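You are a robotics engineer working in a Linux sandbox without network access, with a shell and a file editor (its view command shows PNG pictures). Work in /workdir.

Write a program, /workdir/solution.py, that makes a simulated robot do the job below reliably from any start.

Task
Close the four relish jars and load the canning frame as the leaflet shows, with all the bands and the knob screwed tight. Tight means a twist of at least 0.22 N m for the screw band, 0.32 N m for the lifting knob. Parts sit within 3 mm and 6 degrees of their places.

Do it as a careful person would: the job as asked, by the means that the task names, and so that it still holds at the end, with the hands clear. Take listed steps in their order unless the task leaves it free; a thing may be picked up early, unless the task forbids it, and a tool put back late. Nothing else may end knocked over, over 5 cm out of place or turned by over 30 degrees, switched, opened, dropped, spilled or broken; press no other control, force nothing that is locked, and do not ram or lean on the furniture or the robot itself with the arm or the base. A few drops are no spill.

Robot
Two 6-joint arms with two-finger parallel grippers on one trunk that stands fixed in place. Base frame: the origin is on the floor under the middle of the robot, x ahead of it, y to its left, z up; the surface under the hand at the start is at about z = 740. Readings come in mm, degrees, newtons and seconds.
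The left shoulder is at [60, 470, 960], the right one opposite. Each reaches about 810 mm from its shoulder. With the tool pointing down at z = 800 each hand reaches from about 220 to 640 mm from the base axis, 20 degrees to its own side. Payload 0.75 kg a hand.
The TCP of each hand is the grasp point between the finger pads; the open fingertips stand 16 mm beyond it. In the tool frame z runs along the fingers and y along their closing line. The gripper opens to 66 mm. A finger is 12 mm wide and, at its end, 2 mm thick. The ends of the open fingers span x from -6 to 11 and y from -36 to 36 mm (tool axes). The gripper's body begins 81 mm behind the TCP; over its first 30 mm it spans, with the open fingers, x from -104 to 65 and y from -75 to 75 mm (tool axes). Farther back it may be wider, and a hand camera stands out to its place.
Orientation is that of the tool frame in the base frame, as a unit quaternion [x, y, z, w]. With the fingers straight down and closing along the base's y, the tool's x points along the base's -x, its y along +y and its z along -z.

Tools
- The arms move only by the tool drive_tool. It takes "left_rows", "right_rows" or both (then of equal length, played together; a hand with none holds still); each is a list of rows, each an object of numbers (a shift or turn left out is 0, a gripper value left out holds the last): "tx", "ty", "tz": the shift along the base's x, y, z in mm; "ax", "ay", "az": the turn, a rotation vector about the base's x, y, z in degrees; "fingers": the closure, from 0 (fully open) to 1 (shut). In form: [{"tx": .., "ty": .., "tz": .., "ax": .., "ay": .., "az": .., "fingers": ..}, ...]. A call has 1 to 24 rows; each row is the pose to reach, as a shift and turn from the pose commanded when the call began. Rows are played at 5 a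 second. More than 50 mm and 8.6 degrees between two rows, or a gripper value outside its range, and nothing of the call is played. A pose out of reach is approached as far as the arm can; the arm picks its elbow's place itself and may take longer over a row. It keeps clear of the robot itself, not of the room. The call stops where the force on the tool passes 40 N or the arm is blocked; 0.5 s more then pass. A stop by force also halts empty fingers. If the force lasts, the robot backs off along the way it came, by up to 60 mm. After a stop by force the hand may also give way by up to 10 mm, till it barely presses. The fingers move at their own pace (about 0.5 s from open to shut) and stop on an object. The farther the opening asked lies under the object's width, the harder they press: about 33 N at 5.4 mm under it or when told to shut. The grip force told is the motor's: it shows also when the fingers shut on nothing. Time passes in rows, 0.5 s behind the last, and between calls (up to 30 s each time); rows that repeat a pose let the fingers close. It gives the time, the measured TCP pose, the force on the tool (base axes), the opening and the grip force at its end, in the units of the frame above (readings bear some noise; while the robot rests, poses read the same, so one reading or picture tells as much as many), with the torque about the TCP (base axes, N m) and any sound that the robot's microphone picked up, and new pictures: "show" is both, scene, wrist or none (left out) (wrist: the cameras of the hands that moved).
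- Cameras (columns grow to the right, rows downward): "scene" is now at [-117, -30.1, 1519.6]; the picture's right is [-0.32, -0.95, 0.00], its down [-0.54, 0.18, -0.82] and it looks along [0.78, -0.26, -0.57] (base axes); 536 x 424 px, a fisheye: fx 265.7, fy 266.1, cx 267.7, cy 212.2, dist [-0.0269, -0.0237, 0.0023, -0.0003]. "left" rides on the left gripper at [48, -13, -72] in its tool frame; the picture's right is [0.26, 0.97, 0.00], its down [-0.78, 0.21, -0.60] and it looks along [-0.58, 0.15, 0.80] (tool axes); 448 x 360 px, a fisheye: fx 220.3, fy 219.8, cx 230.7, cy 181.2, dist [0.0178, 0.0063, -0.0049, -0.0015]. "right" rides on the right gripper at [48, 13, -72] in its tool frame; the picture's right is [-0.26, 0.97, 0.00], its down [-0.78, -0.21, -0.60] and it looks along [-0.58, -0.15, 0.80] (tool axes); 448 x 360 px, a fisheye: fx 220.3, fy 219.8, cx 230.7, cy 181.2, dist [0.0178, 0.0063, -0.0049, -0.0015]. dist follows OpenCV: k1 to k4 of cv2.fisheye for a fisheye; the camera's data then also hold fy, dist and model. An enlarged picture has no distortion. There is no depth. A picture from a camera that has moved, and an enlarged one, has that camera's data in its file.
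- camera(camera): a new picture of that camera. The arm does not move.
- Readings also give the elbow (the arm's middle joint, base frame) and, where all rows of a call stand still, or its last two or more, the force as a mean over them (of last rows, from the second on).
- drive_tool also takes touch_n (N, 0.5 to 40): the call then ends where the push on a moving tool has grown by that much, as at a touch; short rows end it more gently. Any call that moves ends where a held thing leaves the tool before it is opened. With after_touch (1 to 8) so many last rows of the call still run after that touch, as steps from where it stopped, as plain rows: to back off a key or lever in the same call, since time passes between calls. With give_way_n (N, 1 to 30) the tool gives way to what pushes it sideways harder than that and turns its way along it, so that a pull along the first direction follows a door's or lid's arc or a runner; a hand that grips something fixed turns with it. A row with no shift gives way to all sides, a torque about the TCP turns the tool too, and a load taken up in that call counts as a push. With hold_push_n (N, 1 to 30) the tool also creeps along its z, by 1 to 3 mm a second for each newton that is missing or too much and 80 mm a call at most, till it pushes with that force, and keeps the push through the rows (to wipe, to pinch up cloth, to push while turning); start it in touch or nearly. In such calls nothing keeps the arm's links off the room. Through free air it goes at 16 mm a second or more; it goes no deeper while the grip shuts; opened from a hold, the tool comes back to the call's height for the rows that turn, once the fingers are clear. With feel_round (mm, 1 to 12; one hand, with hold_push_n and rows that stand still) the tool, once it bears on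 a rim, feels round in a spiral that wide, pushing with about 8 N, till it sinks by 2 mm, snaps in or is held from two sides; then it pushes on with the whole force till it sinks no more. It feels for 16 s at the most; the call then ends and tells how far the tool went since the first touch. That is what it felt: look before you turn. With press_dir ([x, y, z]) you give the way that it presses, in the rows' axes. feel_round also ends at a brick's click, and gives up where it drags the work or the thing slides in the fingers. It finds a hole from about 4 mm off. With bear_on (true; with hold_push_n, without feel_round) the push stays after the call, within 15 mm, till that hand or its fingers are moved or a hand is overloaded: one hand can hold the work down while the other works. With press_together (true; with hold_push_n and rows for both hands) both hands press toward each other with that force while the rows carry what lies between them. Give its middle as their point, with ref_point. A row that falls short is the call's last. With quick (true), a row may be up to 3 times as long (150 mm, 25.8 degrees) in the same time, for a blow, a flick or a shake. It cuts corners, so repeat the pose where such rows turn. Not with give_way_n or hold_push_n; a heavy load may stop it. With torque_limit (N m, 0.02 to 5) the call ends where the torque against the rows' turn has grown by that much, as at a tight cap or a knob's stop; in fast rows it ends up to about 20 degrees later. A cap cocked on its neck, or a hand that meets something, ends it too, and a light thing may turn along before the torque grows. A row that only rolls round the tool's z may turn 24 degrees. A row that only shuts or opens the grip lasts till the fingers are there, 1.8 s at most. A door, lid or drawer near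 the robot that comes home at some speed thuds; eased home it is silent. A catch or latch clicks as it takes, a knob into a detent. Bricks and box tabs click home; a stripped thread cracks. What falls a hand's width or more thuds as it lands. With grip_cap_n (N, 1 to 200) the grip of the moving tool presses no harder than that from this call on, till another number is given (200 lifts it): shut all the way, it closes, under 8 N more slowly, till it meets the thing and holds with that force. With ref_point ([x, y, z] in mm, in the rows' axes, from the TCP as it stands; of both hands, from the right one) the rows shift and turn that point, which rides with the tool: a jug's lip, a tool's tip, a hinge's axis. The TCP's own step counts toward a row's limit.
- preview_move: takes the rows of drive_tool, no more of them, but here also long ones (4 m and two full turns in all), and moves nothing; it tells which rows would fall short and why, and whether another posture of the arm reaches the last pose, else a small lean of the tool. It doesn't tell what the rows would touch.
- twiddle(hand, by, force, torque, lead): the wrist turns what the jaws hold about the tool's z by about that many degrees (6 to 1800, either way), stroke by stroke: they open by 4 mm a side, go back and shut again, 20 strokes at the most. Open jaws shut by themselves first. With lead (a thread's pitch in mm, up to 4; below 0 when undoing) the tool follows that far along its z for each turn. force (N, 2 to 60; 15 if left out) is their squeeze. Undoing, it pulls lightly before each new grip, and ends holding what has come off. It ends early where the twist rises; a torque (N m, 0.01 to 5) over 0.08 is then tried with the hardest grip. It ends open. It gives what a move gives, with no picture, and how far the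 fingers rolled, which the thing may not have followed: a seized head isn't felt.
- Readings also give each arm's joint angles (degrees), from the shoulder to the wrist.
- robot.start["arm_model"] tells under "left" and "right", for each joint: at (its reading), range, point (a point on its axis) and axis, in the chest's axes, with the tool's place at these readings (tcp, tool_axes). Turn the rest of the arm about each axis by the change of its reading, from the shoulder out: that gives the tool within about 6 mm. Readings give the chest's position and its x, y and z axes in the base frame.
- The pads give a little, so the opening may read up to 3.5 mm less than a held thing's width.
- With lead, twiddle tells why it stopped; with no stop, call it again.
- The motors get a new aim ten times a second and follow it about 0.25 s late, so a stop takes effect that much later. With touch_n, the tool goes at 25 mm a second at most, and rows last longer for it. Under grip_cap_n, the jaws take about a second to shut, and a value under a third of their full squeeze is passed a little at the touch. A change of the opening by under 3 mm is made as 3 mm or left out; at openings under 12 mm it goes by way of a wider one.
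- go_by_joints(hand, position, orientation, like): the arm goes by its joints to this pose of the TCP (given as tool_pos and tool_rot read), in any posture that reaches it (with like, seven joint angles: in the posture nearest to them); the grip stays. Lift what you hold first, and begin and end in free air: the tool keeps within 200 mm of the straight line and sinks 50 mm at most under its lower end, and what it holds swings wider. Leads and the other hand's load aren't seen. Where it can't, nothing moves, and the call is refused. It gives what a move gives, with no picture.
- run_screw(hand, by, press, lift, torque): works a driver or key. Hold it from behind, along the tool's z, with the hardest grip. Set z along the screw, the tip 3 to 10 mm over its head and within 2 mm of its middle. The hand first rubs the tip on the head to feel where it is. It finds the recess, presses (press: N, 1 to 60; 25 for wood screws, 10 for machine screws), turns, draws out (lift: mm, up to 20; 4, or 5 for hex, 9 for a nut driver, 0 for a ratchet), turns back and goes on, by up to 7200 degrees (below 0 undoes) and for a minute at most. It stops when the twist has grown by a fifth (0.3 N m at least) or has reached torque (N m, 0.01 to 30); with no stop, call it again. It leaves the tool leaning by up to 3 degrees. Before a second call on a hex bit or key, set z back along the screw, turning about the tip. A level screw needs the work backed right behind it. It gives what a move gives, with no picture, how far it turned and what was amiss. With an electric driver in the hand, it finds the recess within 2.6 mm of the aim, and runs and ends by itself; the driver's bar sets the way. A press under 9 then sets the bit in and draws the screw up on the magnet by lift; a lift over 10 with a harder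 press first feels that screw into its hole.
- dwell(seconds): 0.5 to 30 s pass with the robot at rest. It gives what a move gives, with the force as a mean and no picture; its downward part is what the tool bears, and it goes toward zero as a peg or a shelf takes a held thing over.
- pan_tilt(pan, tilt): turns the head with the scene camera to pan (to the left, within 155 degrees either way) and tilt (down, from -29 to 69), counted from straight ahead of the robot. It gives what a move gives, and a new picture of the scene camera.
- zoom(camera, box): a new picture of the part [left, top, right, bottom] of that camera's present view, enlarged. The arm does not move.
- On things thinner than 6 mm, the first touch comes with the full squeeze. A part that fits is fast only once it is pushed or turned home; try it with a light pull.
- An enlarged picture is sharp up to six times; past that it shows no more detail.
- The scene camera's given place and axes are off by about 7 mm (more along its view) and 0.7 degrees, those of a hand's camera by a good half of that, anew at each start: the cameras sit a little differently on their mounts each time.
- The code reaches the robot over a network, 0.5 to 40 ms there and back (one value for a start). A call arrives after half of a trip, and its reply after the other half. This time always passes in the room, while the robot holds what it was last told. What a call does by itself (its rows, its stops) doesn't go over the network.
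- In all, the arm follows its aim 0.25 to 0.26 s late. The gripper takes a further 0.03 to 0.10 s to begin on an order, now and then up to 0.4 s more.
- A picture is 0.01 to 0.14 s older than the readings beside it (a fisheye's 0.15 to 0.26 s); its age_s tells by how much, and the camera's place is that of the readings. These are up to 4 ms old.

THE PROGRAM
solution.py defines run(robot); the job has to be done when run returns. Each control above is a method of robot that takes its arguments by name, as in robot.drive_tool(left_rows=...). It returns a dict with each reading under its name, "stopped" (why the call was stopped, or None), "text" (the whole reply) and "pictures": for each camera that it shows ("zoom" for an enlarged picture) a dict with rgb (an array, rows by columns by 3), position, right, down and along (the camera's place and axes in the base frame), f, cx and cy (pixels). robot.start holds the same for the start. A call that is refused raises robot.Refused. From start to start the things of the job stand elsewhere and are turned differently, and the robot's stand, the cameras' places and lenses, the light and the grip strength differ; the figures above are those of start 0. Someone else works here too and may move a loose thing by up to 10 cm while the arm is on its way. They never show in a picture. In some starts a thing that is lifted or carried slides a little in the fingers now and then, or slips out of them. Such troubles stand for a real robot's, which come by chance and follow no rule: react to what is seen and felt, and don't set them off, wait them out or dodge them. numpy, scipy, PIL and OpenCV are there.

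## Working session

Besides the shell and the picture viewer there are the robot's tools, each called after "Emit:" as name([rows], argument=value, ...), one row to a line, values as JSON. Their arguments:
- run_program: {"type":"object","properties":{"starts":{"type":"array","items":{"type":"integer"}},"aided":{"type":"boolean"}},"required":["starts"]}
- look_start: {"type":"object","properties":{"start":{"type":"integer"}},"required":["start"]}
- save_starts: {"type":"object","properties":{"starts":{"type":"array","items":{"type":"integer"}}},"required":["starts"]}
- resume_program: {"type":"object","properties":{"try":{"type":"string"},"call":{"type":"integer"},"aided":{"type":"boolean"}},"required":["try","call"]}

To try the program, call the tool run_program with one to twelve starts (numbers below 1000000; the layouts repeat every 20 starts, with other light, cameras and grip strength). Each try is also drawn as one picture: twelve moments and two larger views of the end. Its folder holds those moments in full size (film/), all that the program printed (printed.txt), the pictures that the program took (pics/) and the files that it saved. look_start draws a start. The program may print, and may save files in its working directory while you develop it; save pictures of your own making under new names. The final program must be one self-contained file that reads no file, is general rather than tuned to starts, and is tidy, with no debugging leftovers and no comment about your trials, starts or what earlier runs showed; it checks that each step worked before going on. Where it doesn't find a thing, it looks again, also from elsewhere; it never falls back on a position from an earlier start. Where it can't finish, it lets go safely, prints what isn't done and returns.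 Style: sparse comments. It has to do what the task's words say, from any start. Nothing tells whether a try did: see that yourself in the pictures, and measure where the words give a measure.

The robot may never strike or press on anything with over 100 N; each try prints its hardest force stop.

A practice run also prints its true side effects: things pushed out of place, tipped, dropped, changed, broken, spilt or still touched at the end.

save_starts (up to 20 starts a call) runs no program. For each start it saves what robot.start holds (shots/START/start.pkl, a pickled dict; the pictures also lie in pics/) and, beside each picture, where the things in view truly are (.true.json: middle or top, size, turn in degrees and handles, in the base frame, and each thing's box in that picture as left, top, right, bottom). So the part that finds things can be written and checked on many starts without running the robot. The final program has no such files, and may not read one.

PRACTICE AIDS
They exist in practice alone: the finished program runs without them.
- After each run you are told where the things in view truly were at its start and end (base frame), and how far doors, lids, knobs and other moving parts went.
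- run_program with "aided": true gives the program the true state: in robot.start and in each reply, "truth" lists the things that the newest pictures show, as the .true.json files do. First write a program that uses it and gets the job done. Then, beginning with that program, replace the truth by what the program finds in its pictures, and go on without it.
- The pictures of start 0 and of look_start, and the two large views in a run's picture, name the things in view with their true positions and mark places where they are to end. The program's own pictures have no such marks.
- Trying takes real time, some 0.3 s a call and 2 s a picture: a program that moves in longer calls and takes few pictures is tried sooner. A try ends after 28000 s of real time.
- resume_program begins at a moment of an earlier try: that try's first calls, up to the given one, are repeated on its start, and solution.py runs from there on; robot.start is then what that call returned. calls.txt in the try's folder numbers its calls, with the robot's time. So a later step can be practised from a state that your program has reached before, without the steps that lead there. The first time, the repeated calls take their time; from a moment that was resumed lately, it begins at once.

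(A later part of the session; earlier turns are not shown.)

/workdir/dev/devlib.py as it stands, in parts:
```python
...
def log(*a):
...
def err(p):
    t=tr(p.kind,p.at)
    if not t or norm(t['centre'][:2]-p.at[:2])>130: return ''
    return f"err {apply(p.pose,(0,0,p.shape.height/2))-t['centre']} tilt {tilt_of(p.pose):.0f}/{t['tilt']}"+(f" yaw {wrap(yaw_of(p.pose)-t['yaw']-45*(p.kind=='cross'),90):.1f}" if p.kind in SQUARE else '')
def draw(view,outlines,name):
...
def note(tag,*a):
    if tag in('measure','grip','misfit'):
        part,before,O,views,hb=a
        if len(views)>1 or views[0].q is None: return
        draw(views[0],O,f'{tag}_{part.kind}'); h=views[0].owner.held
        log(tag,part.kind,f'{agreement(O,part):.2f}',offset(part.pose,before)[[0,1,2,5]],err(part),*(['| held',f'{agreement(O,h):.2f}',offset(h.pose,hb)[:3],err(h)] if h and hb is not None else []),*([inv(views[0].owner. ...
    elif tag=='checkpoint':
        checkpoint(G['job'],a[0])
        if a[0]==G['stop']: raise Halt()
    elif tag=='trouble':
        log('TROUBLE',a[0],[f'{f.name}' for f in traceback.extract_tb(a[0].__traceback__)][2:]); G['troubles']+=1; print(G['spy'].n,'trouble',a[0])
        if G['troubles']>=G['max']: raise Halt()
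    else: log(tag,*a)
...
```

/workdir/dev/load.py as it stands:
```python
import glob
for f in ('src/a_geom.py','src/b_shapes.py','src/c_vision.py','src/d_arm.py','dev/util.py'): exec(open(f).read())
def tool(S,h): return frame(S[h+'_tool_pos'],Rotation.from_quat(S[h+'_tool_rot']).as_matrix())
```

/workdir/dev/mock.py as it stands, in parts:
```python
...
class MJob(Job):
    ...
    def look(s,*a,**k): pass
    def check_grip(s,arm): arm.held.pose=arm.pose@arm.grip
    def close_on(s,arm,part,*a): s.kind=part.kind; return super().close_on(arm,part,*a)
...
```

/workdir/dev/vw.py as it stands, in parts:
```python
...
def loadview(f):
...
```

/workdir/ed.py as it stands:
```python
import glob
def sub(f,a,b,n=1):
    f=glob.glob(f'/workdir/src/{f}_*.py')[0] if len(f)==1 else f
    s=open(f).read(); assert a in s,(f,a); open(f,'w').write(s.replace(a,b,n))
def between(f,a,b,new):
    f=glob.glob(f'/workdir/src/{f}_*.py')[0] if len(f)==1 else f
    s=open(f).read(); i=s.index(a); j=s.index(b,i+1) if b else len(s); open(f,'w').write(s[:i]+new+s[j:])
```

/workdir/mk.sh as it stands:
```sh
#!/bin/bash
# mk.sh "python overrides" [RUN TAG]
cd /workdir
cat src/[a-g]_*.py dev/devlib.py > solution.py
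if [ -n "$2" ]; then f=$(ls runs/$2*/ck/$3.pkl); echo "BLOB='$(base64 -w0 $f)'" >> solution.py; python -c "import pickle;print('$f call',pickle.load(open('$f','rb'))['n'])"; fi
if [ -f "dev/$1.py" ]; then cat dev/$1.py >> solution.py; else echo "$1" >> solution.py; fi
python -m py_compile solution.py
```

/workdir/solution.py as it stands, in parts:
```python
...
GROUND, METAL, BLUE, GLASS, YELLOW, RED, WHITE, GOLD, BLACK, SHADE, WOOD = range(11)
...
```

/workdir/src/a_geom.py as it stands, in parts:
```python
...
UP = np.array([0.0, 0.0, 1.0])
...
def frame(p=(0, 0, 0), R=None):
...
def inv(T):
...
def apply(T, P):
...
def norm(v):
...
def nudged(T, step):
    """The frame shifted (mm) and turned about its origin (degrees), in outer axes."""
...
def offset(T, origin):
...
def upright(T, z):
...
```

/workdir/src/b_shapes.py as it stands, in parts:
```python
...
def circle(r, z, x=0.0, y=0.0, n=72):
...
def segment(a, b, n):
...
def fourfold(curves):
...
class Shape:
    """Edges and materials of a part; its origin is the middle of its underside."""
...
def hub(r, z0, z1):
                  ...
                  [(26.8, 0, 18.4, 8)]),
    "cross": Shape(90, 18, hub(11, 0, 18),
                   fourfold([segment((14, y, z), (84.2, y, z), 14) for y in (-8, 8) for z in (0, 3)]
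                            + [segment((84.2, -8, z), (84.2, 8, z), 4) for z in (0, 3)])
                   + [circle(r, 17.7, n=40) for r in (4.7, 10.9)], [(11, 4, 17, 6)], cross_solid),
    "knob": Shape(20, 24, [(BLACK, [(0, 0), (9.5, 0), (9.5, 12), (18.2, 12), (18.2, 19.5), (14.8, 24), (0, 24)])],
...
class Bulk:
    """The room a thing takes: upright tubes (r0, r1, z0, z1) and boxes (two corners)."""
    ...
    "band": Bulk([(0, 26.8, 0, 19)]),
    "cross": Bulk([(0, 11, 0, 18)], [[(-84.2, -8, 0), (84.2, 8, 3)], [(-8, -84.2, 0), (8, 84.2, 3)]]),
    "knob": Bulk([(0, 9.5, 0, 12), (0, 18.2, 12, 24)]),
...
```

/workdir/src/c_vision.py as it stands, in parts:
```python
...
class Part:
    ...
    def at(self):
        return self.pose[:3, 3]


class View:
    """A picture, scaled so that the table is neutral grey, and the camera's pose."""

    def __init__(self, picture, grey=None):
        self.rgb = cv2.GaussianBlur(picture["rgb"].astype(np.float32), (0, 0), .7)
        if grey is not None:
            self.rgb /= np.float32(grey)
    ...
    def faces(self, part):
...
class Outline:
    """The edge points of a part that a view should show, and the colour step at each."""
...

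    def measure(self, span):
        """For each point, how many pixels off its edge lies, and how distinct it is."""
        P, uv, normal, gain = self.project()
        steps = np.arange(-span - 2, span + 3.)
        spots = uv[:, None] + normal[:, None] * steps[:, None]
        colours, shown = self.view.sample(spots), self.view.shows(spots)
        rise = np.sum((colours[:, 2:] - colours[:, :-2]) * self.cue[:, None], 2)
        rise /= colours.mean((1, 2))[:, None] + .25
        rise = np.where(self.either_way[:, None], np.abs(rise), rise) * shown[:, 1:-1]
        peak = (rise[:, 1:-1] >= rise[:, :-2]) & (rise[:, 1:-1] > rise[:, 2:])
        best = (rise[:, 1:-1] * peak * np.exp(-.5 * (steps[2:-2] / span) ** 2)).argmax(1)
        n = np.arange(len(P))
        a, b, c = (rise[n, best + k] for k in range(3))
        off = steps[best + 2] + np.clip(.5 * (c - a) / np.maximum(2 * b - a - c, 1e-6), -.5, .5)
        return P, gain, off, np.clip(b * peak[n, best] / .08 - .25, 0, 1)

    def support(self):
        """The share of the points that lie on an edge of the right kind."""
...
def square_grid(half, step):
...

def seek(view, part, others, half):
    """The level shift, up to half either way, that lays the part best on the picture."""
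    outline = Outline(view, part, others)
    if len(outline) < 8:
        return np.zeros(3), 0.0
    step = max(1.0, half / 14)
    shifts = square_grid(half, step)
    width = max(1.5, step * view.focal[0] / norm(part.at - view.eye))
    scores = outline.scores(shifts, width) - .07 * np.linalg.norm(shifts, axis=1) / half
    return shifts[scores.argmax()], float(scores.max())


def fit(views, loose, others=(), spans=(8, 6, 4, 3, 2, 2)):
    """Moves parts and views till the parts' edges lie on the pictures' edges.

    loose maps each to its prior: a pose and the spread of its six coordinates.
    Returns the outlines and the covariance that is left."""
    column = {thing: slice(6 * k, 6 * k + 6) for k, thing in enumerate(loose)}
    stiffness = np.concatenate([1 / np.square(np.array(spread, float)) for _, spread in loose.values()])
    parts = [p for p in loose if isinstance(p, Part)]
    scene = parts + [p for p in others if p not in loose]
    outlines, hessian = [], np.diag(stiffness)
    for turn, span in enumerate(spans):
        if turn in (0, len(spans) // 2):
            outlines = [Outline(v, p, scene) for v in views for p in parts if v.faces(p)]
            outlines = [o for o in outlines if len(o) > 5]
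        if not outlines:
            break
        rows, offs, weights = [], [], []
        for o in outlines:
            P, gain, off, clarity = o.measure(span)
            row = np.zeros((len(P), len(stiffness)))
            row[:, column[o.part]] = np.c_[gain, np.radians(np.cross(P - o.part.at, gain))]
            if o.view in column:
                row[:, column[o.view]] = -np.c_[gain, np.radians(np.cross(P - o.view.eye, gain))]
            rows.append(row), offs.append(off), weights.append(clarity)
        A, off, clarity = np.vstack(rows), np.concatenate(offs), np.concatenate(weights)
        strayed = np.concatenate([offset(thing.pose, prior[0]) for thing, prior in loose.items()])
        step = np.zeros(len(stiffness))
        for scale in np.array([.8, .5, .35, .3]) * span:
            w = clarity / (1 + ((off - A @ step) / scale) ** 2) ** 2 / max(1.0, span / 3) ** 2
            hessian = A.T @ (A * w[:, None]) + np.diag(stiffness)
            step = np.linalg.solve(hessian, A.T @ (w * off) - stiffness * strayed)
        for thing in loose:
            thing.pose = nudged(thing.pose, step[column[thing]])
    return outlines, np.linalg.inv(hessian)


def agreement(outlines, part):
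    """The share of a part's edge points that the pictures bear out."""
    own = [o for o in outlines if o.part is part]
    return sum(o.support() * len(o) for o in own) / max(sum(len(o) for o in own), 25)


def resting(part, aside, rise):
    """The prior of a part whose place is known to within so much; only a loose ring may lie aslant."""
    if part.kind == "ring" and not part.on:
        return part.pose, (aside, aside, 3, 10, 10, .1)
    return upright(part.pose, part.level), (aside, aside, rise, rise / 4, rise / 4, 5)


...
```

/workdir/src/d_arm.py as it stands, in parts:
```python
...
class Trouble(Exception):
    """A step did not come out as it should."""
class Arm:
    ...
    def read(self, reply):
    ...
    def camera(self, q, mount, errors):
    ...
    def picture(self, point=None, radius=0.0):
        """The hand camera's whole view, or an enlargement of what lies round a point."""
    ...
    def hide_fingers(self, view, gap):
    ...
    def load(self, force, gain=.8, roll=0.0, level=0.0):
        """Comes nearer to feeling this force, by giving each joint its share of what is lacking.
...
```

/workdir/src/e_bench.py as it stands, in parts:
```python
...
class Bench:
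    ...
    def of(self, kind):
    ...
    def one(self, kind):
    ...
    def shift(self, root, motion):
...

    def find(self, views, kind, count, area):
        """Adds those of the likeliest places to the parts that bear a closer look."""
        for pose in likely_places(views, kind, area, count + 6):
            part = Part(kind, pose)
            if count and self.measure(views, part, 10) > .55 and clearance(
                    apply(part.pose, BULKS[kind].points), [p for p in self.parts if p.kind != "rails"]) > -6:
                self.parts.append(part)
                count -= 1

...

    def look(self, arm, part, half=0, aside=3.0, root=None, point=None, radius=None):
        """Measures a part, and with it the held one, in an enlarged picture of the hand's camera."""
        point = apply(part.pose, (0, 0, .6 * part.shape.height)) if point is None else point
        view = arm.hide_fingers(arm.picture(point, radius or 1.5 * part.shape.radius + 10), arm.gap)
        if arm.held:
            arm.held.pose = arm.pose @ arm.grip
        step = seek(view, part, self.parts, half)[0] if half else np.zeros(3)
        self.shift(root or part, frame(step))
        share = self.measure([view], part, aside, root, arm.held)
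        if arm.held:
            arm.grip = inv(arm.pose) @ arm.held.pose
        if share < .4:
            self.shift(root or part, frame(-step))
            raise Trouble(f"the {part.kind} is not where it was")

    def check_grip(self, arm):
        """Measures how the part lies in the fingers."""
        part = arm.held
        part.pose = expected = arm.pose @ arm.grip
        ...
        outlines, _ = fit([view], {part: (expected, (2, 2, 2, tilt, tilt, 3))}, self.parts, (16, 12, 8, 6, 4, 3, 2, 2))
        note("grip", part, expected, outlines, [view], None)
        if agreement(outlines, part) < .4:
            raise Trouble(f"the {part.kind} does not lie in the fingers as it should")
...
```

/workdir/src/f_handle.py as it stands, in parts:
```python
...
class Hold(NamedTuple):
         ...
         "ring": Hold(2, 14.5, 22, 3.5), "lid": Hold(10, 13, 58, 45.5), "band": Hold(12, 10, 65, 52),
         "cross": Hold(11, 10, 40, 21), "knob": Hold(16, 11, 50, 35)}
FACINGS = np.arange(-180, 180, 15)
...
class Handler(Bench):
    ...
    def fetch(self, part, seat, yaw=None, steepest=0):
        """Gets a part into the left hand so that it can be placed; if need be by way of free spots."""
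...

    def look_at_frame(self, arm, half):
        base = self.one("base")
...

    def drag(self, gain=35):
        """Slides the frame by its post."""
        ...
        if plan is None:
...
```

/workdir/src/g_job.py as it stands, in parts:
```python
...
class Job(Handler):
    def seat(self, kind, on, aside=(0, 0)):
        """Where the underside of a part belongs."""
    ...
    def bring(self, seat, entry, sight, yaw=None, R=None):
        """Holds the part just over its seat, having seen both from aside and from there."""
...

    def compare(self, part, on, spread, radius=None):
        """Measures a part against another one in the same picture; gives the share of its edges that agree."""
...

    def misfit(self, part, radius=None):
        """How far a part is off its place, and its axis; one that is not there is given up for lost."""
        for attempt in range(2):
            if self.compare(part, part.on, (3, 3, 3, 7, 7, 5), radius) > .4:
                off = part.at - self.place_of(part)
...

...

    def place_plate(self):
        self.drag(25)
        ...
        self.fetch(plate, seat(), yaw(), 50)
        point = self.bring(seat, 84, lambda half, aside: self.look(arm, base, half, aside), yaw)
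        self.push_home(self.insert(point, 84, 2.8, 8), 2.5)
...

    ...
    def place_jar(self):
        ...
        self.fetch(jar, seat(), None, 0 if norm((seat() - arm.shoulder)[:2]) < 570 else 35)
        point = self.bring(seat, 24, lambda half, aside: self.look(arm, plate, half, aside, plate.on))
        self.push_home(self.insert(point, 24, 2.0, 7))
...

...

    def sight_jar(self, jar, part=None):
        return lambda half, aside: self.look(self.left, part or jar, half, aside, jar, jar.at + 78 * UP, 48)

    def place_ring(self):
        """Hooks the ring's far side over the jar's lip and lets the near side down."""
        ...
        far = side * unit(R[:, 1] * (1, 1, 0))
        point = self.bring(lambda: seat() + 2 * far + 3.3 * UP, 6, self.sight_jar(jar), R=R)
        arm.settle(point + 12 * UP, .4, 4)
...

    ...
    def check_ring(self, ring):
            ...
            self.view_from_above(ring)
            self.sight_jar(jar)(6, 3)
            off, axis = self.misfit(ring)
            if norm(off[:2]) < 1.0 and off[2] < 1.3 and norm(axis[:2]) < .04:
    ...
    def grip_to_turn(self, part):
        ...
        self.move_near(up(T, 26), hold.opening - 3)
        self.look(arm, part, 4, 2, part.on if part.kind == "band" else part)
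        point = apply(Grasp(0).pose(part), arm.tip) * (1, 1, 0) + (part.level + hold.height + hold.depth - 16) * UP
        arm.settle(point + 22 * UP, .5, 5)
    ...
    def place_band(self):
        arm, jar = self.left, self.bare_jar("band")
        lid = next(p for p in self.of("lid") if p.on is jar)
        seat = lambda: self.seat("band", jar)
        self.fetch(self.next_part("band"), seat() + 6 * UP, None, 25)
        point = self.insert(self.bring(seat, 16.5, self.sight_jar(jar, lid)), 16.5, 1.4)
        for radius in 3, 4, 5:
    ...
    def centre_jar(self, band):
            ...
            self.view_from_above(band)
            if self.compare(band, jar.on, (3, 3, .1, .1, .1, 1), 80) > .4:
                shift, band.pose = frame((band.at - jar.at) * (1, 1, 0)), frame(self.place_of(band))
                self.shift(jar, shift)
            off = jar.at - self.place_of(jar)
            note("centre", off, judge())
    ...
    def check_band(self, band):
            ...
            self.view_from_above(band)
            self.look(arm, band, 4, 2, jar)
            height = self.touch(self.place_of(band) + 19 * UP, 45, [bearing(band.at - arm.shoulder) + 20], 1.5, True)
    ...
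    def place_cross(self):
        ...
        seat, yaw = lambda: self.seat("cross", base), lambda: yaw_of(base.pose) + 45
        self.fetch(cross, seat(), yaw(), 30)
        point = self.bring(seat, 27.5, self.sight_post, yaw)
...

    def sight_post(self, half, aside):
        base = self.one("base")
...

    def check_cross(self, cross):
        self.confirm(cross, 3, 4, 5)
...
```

View /workdir/tmp/a.png

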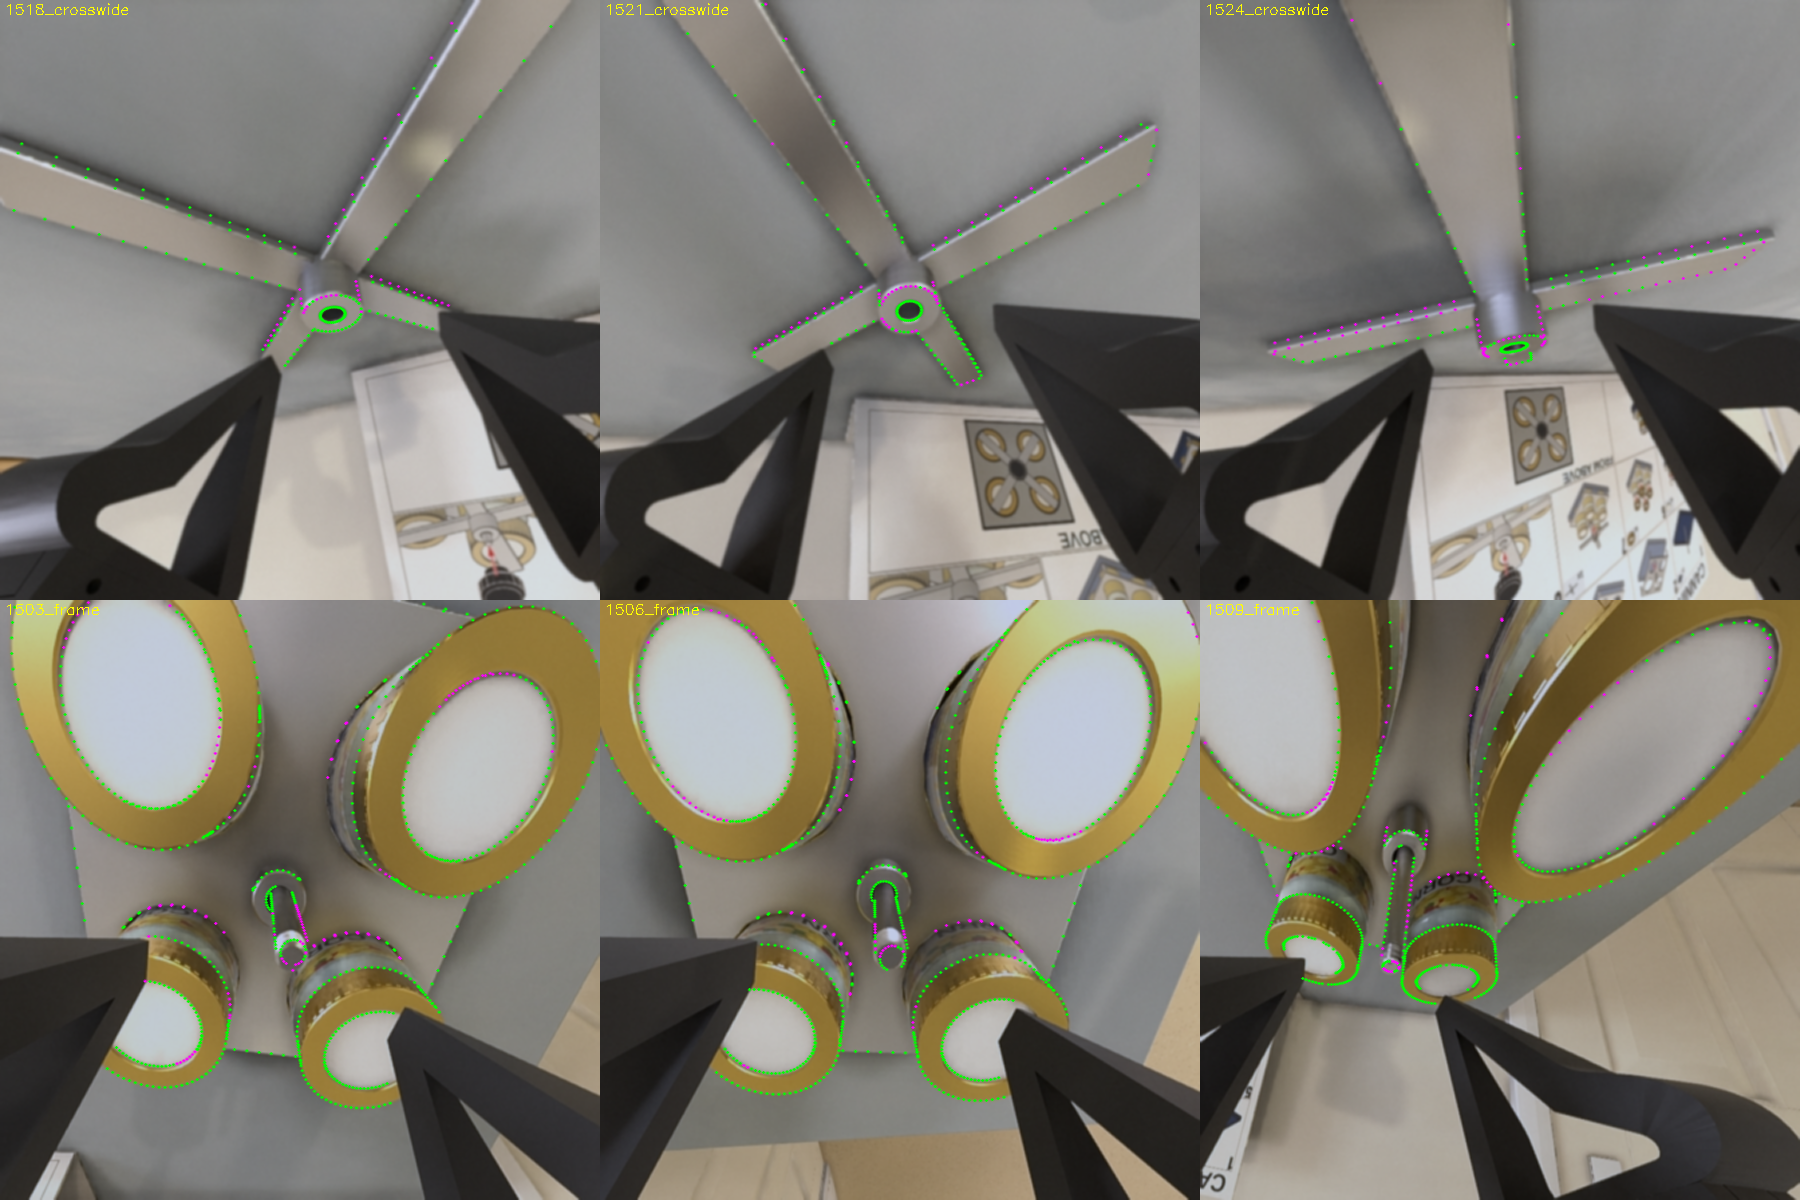

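```bash
cd /workdir && cat > tmp/t.py <<'E'
exec(open('/workdir/dev/vw.py').read())
R='/workdir/runs/055_start2/views/'
d=pickle.load(open(glob.glob(R+'*1518*')[0],'rb')); print([t for t in d['truth'] if 'cross' in t['name']])
def cross_shape(t=3,r=11,h=18,b=4.7,w=8,L=84.2):
    def solid(x,y,z):
        inset=np.minimum(L-np.maximum(np.abs(x),y),w-np.minimum(np.abs(x),y))
        return np.where(inset<t-z,FLANK,METAL)*((inset>0)&(z>0)&(z<t)&(np.hypot(x,y)>5.5))
    s=Shape(90,20,[(FLANK,(b,r,0,h)),(METAL,[(b,h),(r,h),(7,h-3)]),(SHADE,[(0,0),(b+.7,0),(b+.7,h-1.2),(b-.1,h-.5),(b-.6,h-1.2),(b-.6,1),(0,1)])],
      fourfold([segment((14,y,z),(L,y,z),20) for y in(-w,w) for z in(0,t)]+[segment((L,-w,z),(L,w,z),6) for z in(0,t)])+[circle(x,h-.3,n=40) for x in(b,r-.1)],[(r,4,h-1,8)],solid)
    return s
V=[loadview(f) for f in sorted(glob.glob(R+'*cross*'))]
def score(kw,verbose=False):
    tot=0
    for k in (0,2,4):
        (v1,P),(v2,_)=V[k],V[k+1]; c0=[p for p in P if p.kind=='cross'][0]; c=Part('cross',frame((-1,-1,1.5))@c0.pose,cross_shape(**kw))
        fit([v2],{c:(c.pose,(5,5,1,.3,.3,3))},spans=(8,6,4,3))
        O,_=fit([v1,v2],{c:(c.pose,(5,5,3,.5,.5,3))},spans=(8,6,4,3,3,2,2,2))
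        for o in O:
            _,_,off,cl=o.measure(4); tot+=np.mean(cl*np.exp(-off**2/2))
        if verbose: print(offset(c.pose,c0.pose),[round(o.support(),2) for o in O])
    return tot/6
kw=dict(t=3,r=11,h=18,b=4.7,w=8,L=84.2); best=score(kw,1)
for it in range(3):
    for k,s in dict(t=.4,r=.3,b=.2,w=.25,L=1,h=.5).items():
        for d in (s,-s,2*s,-2*s):
            n={**kw,k:round(kw[k]+d/(1+it/2),2)}; sc=score(n)
            if sc>best: best,kw=sc,n
    print(best,kw)
score(kw,1)
E
time python tmp/t.py
```

```text
[{'name': 'hold-down cross', 'centre': [630.0, -230.0, 749.0], 'size': [129.0, 129.0, 18.0], 'yaw': -90.0, 'tilt': 0, 'foot_top_z': [740.0, 758.0]}]
[ 1.13 -1.14  1.32 -0.31 -0.99 -0.5 ] [0.62, 0.7]
[-3.23 -0.37 -0.2   0.63 -0.72  0.32] [0.65, 0.69]
[-0.65  1.03  1.99 -0.44 -0.36  0.06] [0.43, 0.56]
0.6151815699793143 {'t': 3.4, 'r': 11.9, 'h': 17.5, 'b': 4.5, 'w': 7.75, 'L': 84.2}
0.650594021585584 {'t': 3.13, 'r': 11.9, 'h': 17.5, 'b': 4.63, 'w': 7.92, 'L': 83.53}
0.6614276042663256 {'t': 3.13, 'r': 12.05, 'h': 17.5, 'b': 4.63, 'w': 7.92, 'L': 83.53}
[-0.9  -0.65  3.21  0.3  -0.97 -0.23] [0.87, 0.6]
[-4.14 -0.85  1.2   0.07 -0.24  0.26] [0.91, 0.8]
[-2.18 -0.25  3.06  0.13 -0.5   0.23] [0.65, 0.63]
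real	0m18.550s
user	0m15.463s
sys	0m2.488s
```

```bash
cd /workdir && python - <<'E'
from ed import *
import re
s=open('src/b_shapes.py').read(); s=s.replace('84.2','83.3').replace('hub(11, 0, 18)','hub(12, 0, 18)').replace('for r in (4.7, 10.9)], [(11, 4, 17, 6)]','for r in (4.7, 11.9)], [(12, 4, 17, 6)]').replace('"cross": Bulk([(0, 11, 0, 18)]','"cross": Bulk([(0, 12, 0, 18)]'); open('src/b_shapes.py','w').write(s)
sub('f','"cross": Hold(11, 10, 40, 21)','"cross": Hold(12, 10, 42, 23)')
sub('c','''        return self.pose[:3, 3]


class View''','''        return self.pose[:3, 3]

    @property
    def bearers(self):
        """The part itself and all that it rests on."""
        return [self] + (self.on.bearers if self.on else [])


class View''')
between('c','def seek(','def fit(','''def seek(view, parts, others, half):
    """The level shift, up to half either way, that lays the parts best on the picture."""
    outlines = [o for o in (Outline(view, p, others) for p in parts if view.faces(p)) if len(o) > 8]
    if not outlines:
        return np.zeros(3)
    step = max(1.0, half / 14)
    shifts = square_grid(half, step)
    width = max(1.5, step * view.focal[0] / norm(parts[0].at - view.eye))
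    scores = np.average([o.scores(shifts, width) for o in outlines], 0, [len(o) for o in outlines])
    return shifts[np.argmax(scores - .07 * np.linalg.norm(shifts, axis=1) / half)]


''')
sub('c','''    loose maps each to its prior: a pose and the spread of its six coordinates.
''','''    loose maps each to its prior: a pose and the spread of its six coordinates. A part takes along what it bears.
''')
sub('c','''    parts = [p for p in loose if isinstance(p, Part)]
''','''    priors = {thing: pose for thing, (pose, _) in loose.items()}
    parts = [p for p in loose if isinstance(p, Part)]
''')
sub('c','''            row[:, column[o.part]] = np.c_[gain, np.radians(np.cross(P - o.part.at, gain))]
''','''            for part in (p for p in o.part.bearers if p in loose):
                row[:, column[part]] = np.c_[gain, np.radians(np.cross(P - part.at, gain))]
''')
sub('c','offset(thing.pose, prior[0]) for thing, prior in loose.items()','offset(thing.pose, priors[thing]) for thing in loose')
sub('c','''            thing.pose = nudged(thing.pose, step[column[thing]])
''','''            motion = nudged(thing.pose, step[column[thing]]) @ inv(thing.pose)
            thing.pose = motion @ thing.pose
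            for rider in (p for p in parts if thing in p.bearers[1:]):
                rider.pose, priors[rider] = motion @ rider.pose, motion @ priors[rider]
''')
between('c','def agreement','def resting','''def agreement(outlines, parts):
    """The share of the parts' edge points that the pictures bear out."""
    own = [o for o in outlines if o.part in parts]
    return sum(o.support() * len(o) for o in own) / max(sum(len(o) for o in own), 25)


''')
between('e','    def measure(self','    def find(self','''    def measure(self, views, root, aside, held=None, freed=None):
        """Fits a part with all that it bears, and tells how well the edges agree.

        freed is one of these parts and the spread of its pose, if that is the one to be judged."""
        stack = self.stack(root)
        before = [p.pose for p in stack]
        loose = {p: (p.pose, (.8, .8, .02, .02, .02, .1) if p.kind == "jar" else (.4, .4, .02, .02, .02, .5))
                 for p in stack}
        loose[root] = resting(root, aside, .1 if views[0].owner is self.head else 1.2)
        if freed:
            loose[freed[0]] = freed[0].pose, freed[1]
        if held:
            loose[held] = held.pose, (1.5, 1.5, 1.5, 1, 1, 1)
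        outlines, _ = fit(views, loose, self.parts, spans=(10, 8, 6, 4, 3, 3, 2, 2))
        share = agreement(outlines, self.stack(freed[0]) if freed else stack)
        note("measure", freed[0] if freed else root, loose, outlines, views, share)
        if share <= .4:
            for part, pose in zip(stack, before):
                part.pose = pose
        elif root.kind != "ring":
            self.shift(root, upright(root.pose, root.level) @ inv(root.pose))
        return share

''')
between('e','    def look(self','    def check_grip','''    def look(self, arm, root, half=0, aside=3.0, point=None, radius=None):
        """Measures a part, and with it the held one, in an enlarged picture of the hand's camera."""
        point = apply(root.pose, (0, 0, .6 * root.shape.height)) if point is None else point
        view = arm.hide_fingers(arm.picture(point, radius or 1.5 * root.shape.radius + 10), arm.gap)
        if arm.held:
            arm.held.pose = arm.pose @ arm.grip
        step = seek(view, self.stack(root), self.parts, half) if half else np.zeros(3)
        self.shift(root, frame(step))
        if self.measure([view], root, aside, arm.held) <= .4:
            self.shift(root, frame(-step))
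            raise Trouble(f"the {root.kind} is not where it was")
        if arm.held:
            arm.grip = inv(arm.pose) @ arm.held.pose
        return view

''')
sub('e','''        note("grip", part, expected, outlines, [view], None)
        if agreement(outlines, part) < .4:''','''        note("grip", part, {part: (expected,)}, outlines, [view], agreement(outlines, [part]))
        if agreement(outlines, [part]) < .4:''')
between('f','    def look_at_frame','    def drag(self','''    def look_at_frame(self, arm, half, aside=None):
        base = self.one("base")
        self.look(arm, base, half, aside or 3 + half / 4, base.at + 60 * UP, 130)

''')
between('g','    def compare(self','    def misfit(','''    def compare(self, part, root, spread, radius=None):
        """Measures a part against what bears it, in one picture; tells whether it was seen."""
        arm, before = self.left, [p.pose for p in self.parts]
        point = part.at + .6 * part.shape.height * UP
        view = arm.hide_fingers(arm.picture(point, radius or 1.5 * part.shape.radius + 10), arm.gap)
        self.shift(part, frame(seek(view, self.stack(part), self.parts, 7)))
        if self.measure([view], root, 2.5, freed=(part, spread)) > .4:
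            return True
        for other, pose in zip(self.parts, before):
            other.pose = pose
        return False

''')
sub('g','''            if self.compare(part, part.on, (3, 3, 3, 7, 7, 5), radius) > .4:''','''            root = part.on if part.on.kind == "jar" else self.one("base")
            if self.compare(part, root, (3, 3, 3, 7, 7, 5), radius):''')
sub('g','''lambda half, aside: self.look(arm, base, half, aside), yaw)''','''self.sight_frame, yaw)''')
sub('g','''self.bring(seat, 24, lambda half, aside: self.look(arm, plate, half, aside, plate.on))''','''self.bring(seat, 24, self.sight_frame)''')
between('g','    def sight_jar','    def place_ring','')
sub('g','    def place_plate','''    def sight_frame(self, half, aside):
        self.look_at_frame(self.left, half, aside)

    def sight_jar(self, jar):
        return lambda half, aside: self.look(self.left, jar, half, aside, jar.at + 78 * UP, 48)

    def sight_post(self, half, aside):
        base = self.one("base")
        self.look(self.left, base, half, aside, base.at + 95 * UP, 75)

    def place_plate''')
i=open('src/g_job.py').read().rindex('    def sight_post'); s=open('src/g_job.py').read(); j=s.index('    def check_cross'); open('src/g_job.py','w').write(s[:i]+s[j:])
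sub('g','''            self.sight_jar(jar)(6, 3)
''','')
sub('g','''        lid = next(p for p in self.of("lid") if p.on is jar)
''','')
sub('g','self.sight_jar(jar, lid)','self.sight_jar(jar)')
sub('g','''        self.look(arm, part, 4, 2, part.on if part.kind == "band" else part)
''','''        (self.sight_jar(part.on) if part.kind == "band" else self.sight_post)(4, 2)
''')
sub('g','self.look(arm, band, 4, 2, jar)','self.sight_jar(jar)(4, 2)')
between('g','            if self.compare(band, jar.on','            off = jar.at','''            self.compare(jar, jar.on.on, (3, 3, .02, .02, .02, .1), 85)
''')
sub('g','self.fetch(cross, seat(), yaw(), 30)','self.fetch(cross, seat(), yaw(), 10)')
between('dev/devlib.py',"    if tag in('measure','grip','misfit'):","    elif tag=='checkpoint'","""    if tag in('measure','grip'):
        part,loose,O,views,share=a
        if len(views)>1 or views[0].q is None: return
        draw(views[0],O,f'{tag}_{part.kind}'); h=views[0].owner.held
        log(tag,part.kind,f'{share:.2f}',offset(part.pose,loose[part][0])[[0,1,2,5]],err(part),*(['| held',f'{agreement(O,[h]):.2f}',offset(h.pose,loose[h][0])[:3],err(h)] if h in loose and tag!='grip' else []),*([inv(views[0].owner.pose)[:3]@part.pose[:,3]] if tag=='grip' else []))
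""")
sub('dev/devlib.py',">130: return ''",">45+90*(p.kind=='base'): return ''")
E
sed -n '/def place_knob/,/def recover/p' src/g_job.py; ./mk.sh "G['stop']='knob'; G['max']=2" 054_start2 band4
```

```text
    def place_knob(self):
        arm, base = self.left, self.one("base")
        seat = lambda: self.seat("knob", base)
        self.fetch(self.next_part("knob"), seat() + 10 * UP)
        R = pointing(bearing(base.at - arm.shoulder), 0, -STROKE)
        point = self.bring(seat, 9.5, self.sight_post, R=R)
        arm.settle(point + 14 * UP, .3, 2.5)
        note("checkpoint", "knob")
        arm.lower(point, 2, 2.5)
        note("knob down", arm.at - point, arm.force)
        knob, arm.held = arm.held, None
        self.attach(knob, base)
        knob.pose = frame(point * (1, 1, 0) + arm.pose[2, 3] * UP - arm.grip[2, 3] * UP)
        knob.level = knob.at[2]
        self.stroke(knob, 8, .2)

    def check_knob(self, knob):
        for _ in range(12):
            self.grip_to_turn(knob)
            if self.stroke(knob, 6, .36) > .36:
                return
        raise Trouble("the knob does not get tight")

    def recover(self):
runs/054_start2/ck/band4.pkl call 1500
```

```bash
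cd /workdir && ls && wc -l src/*.py solution.py
```

```text
__pycache__
allmock.sh
dbg.py
dev
ed.py
last.sh
lg.sh
mk.sh
pics
runs
shots
solution.py
src
start0
tmp
tr.py
   102 src/a_geom.py
   205 src/b_shapes.py
   259 src/c_vision.py
   285 src/d_arm.py
   280 src/e_bench.py
   309 src/f_handle.py
   469 src/g_job.py
  2021 solution.py
  3930 total
```

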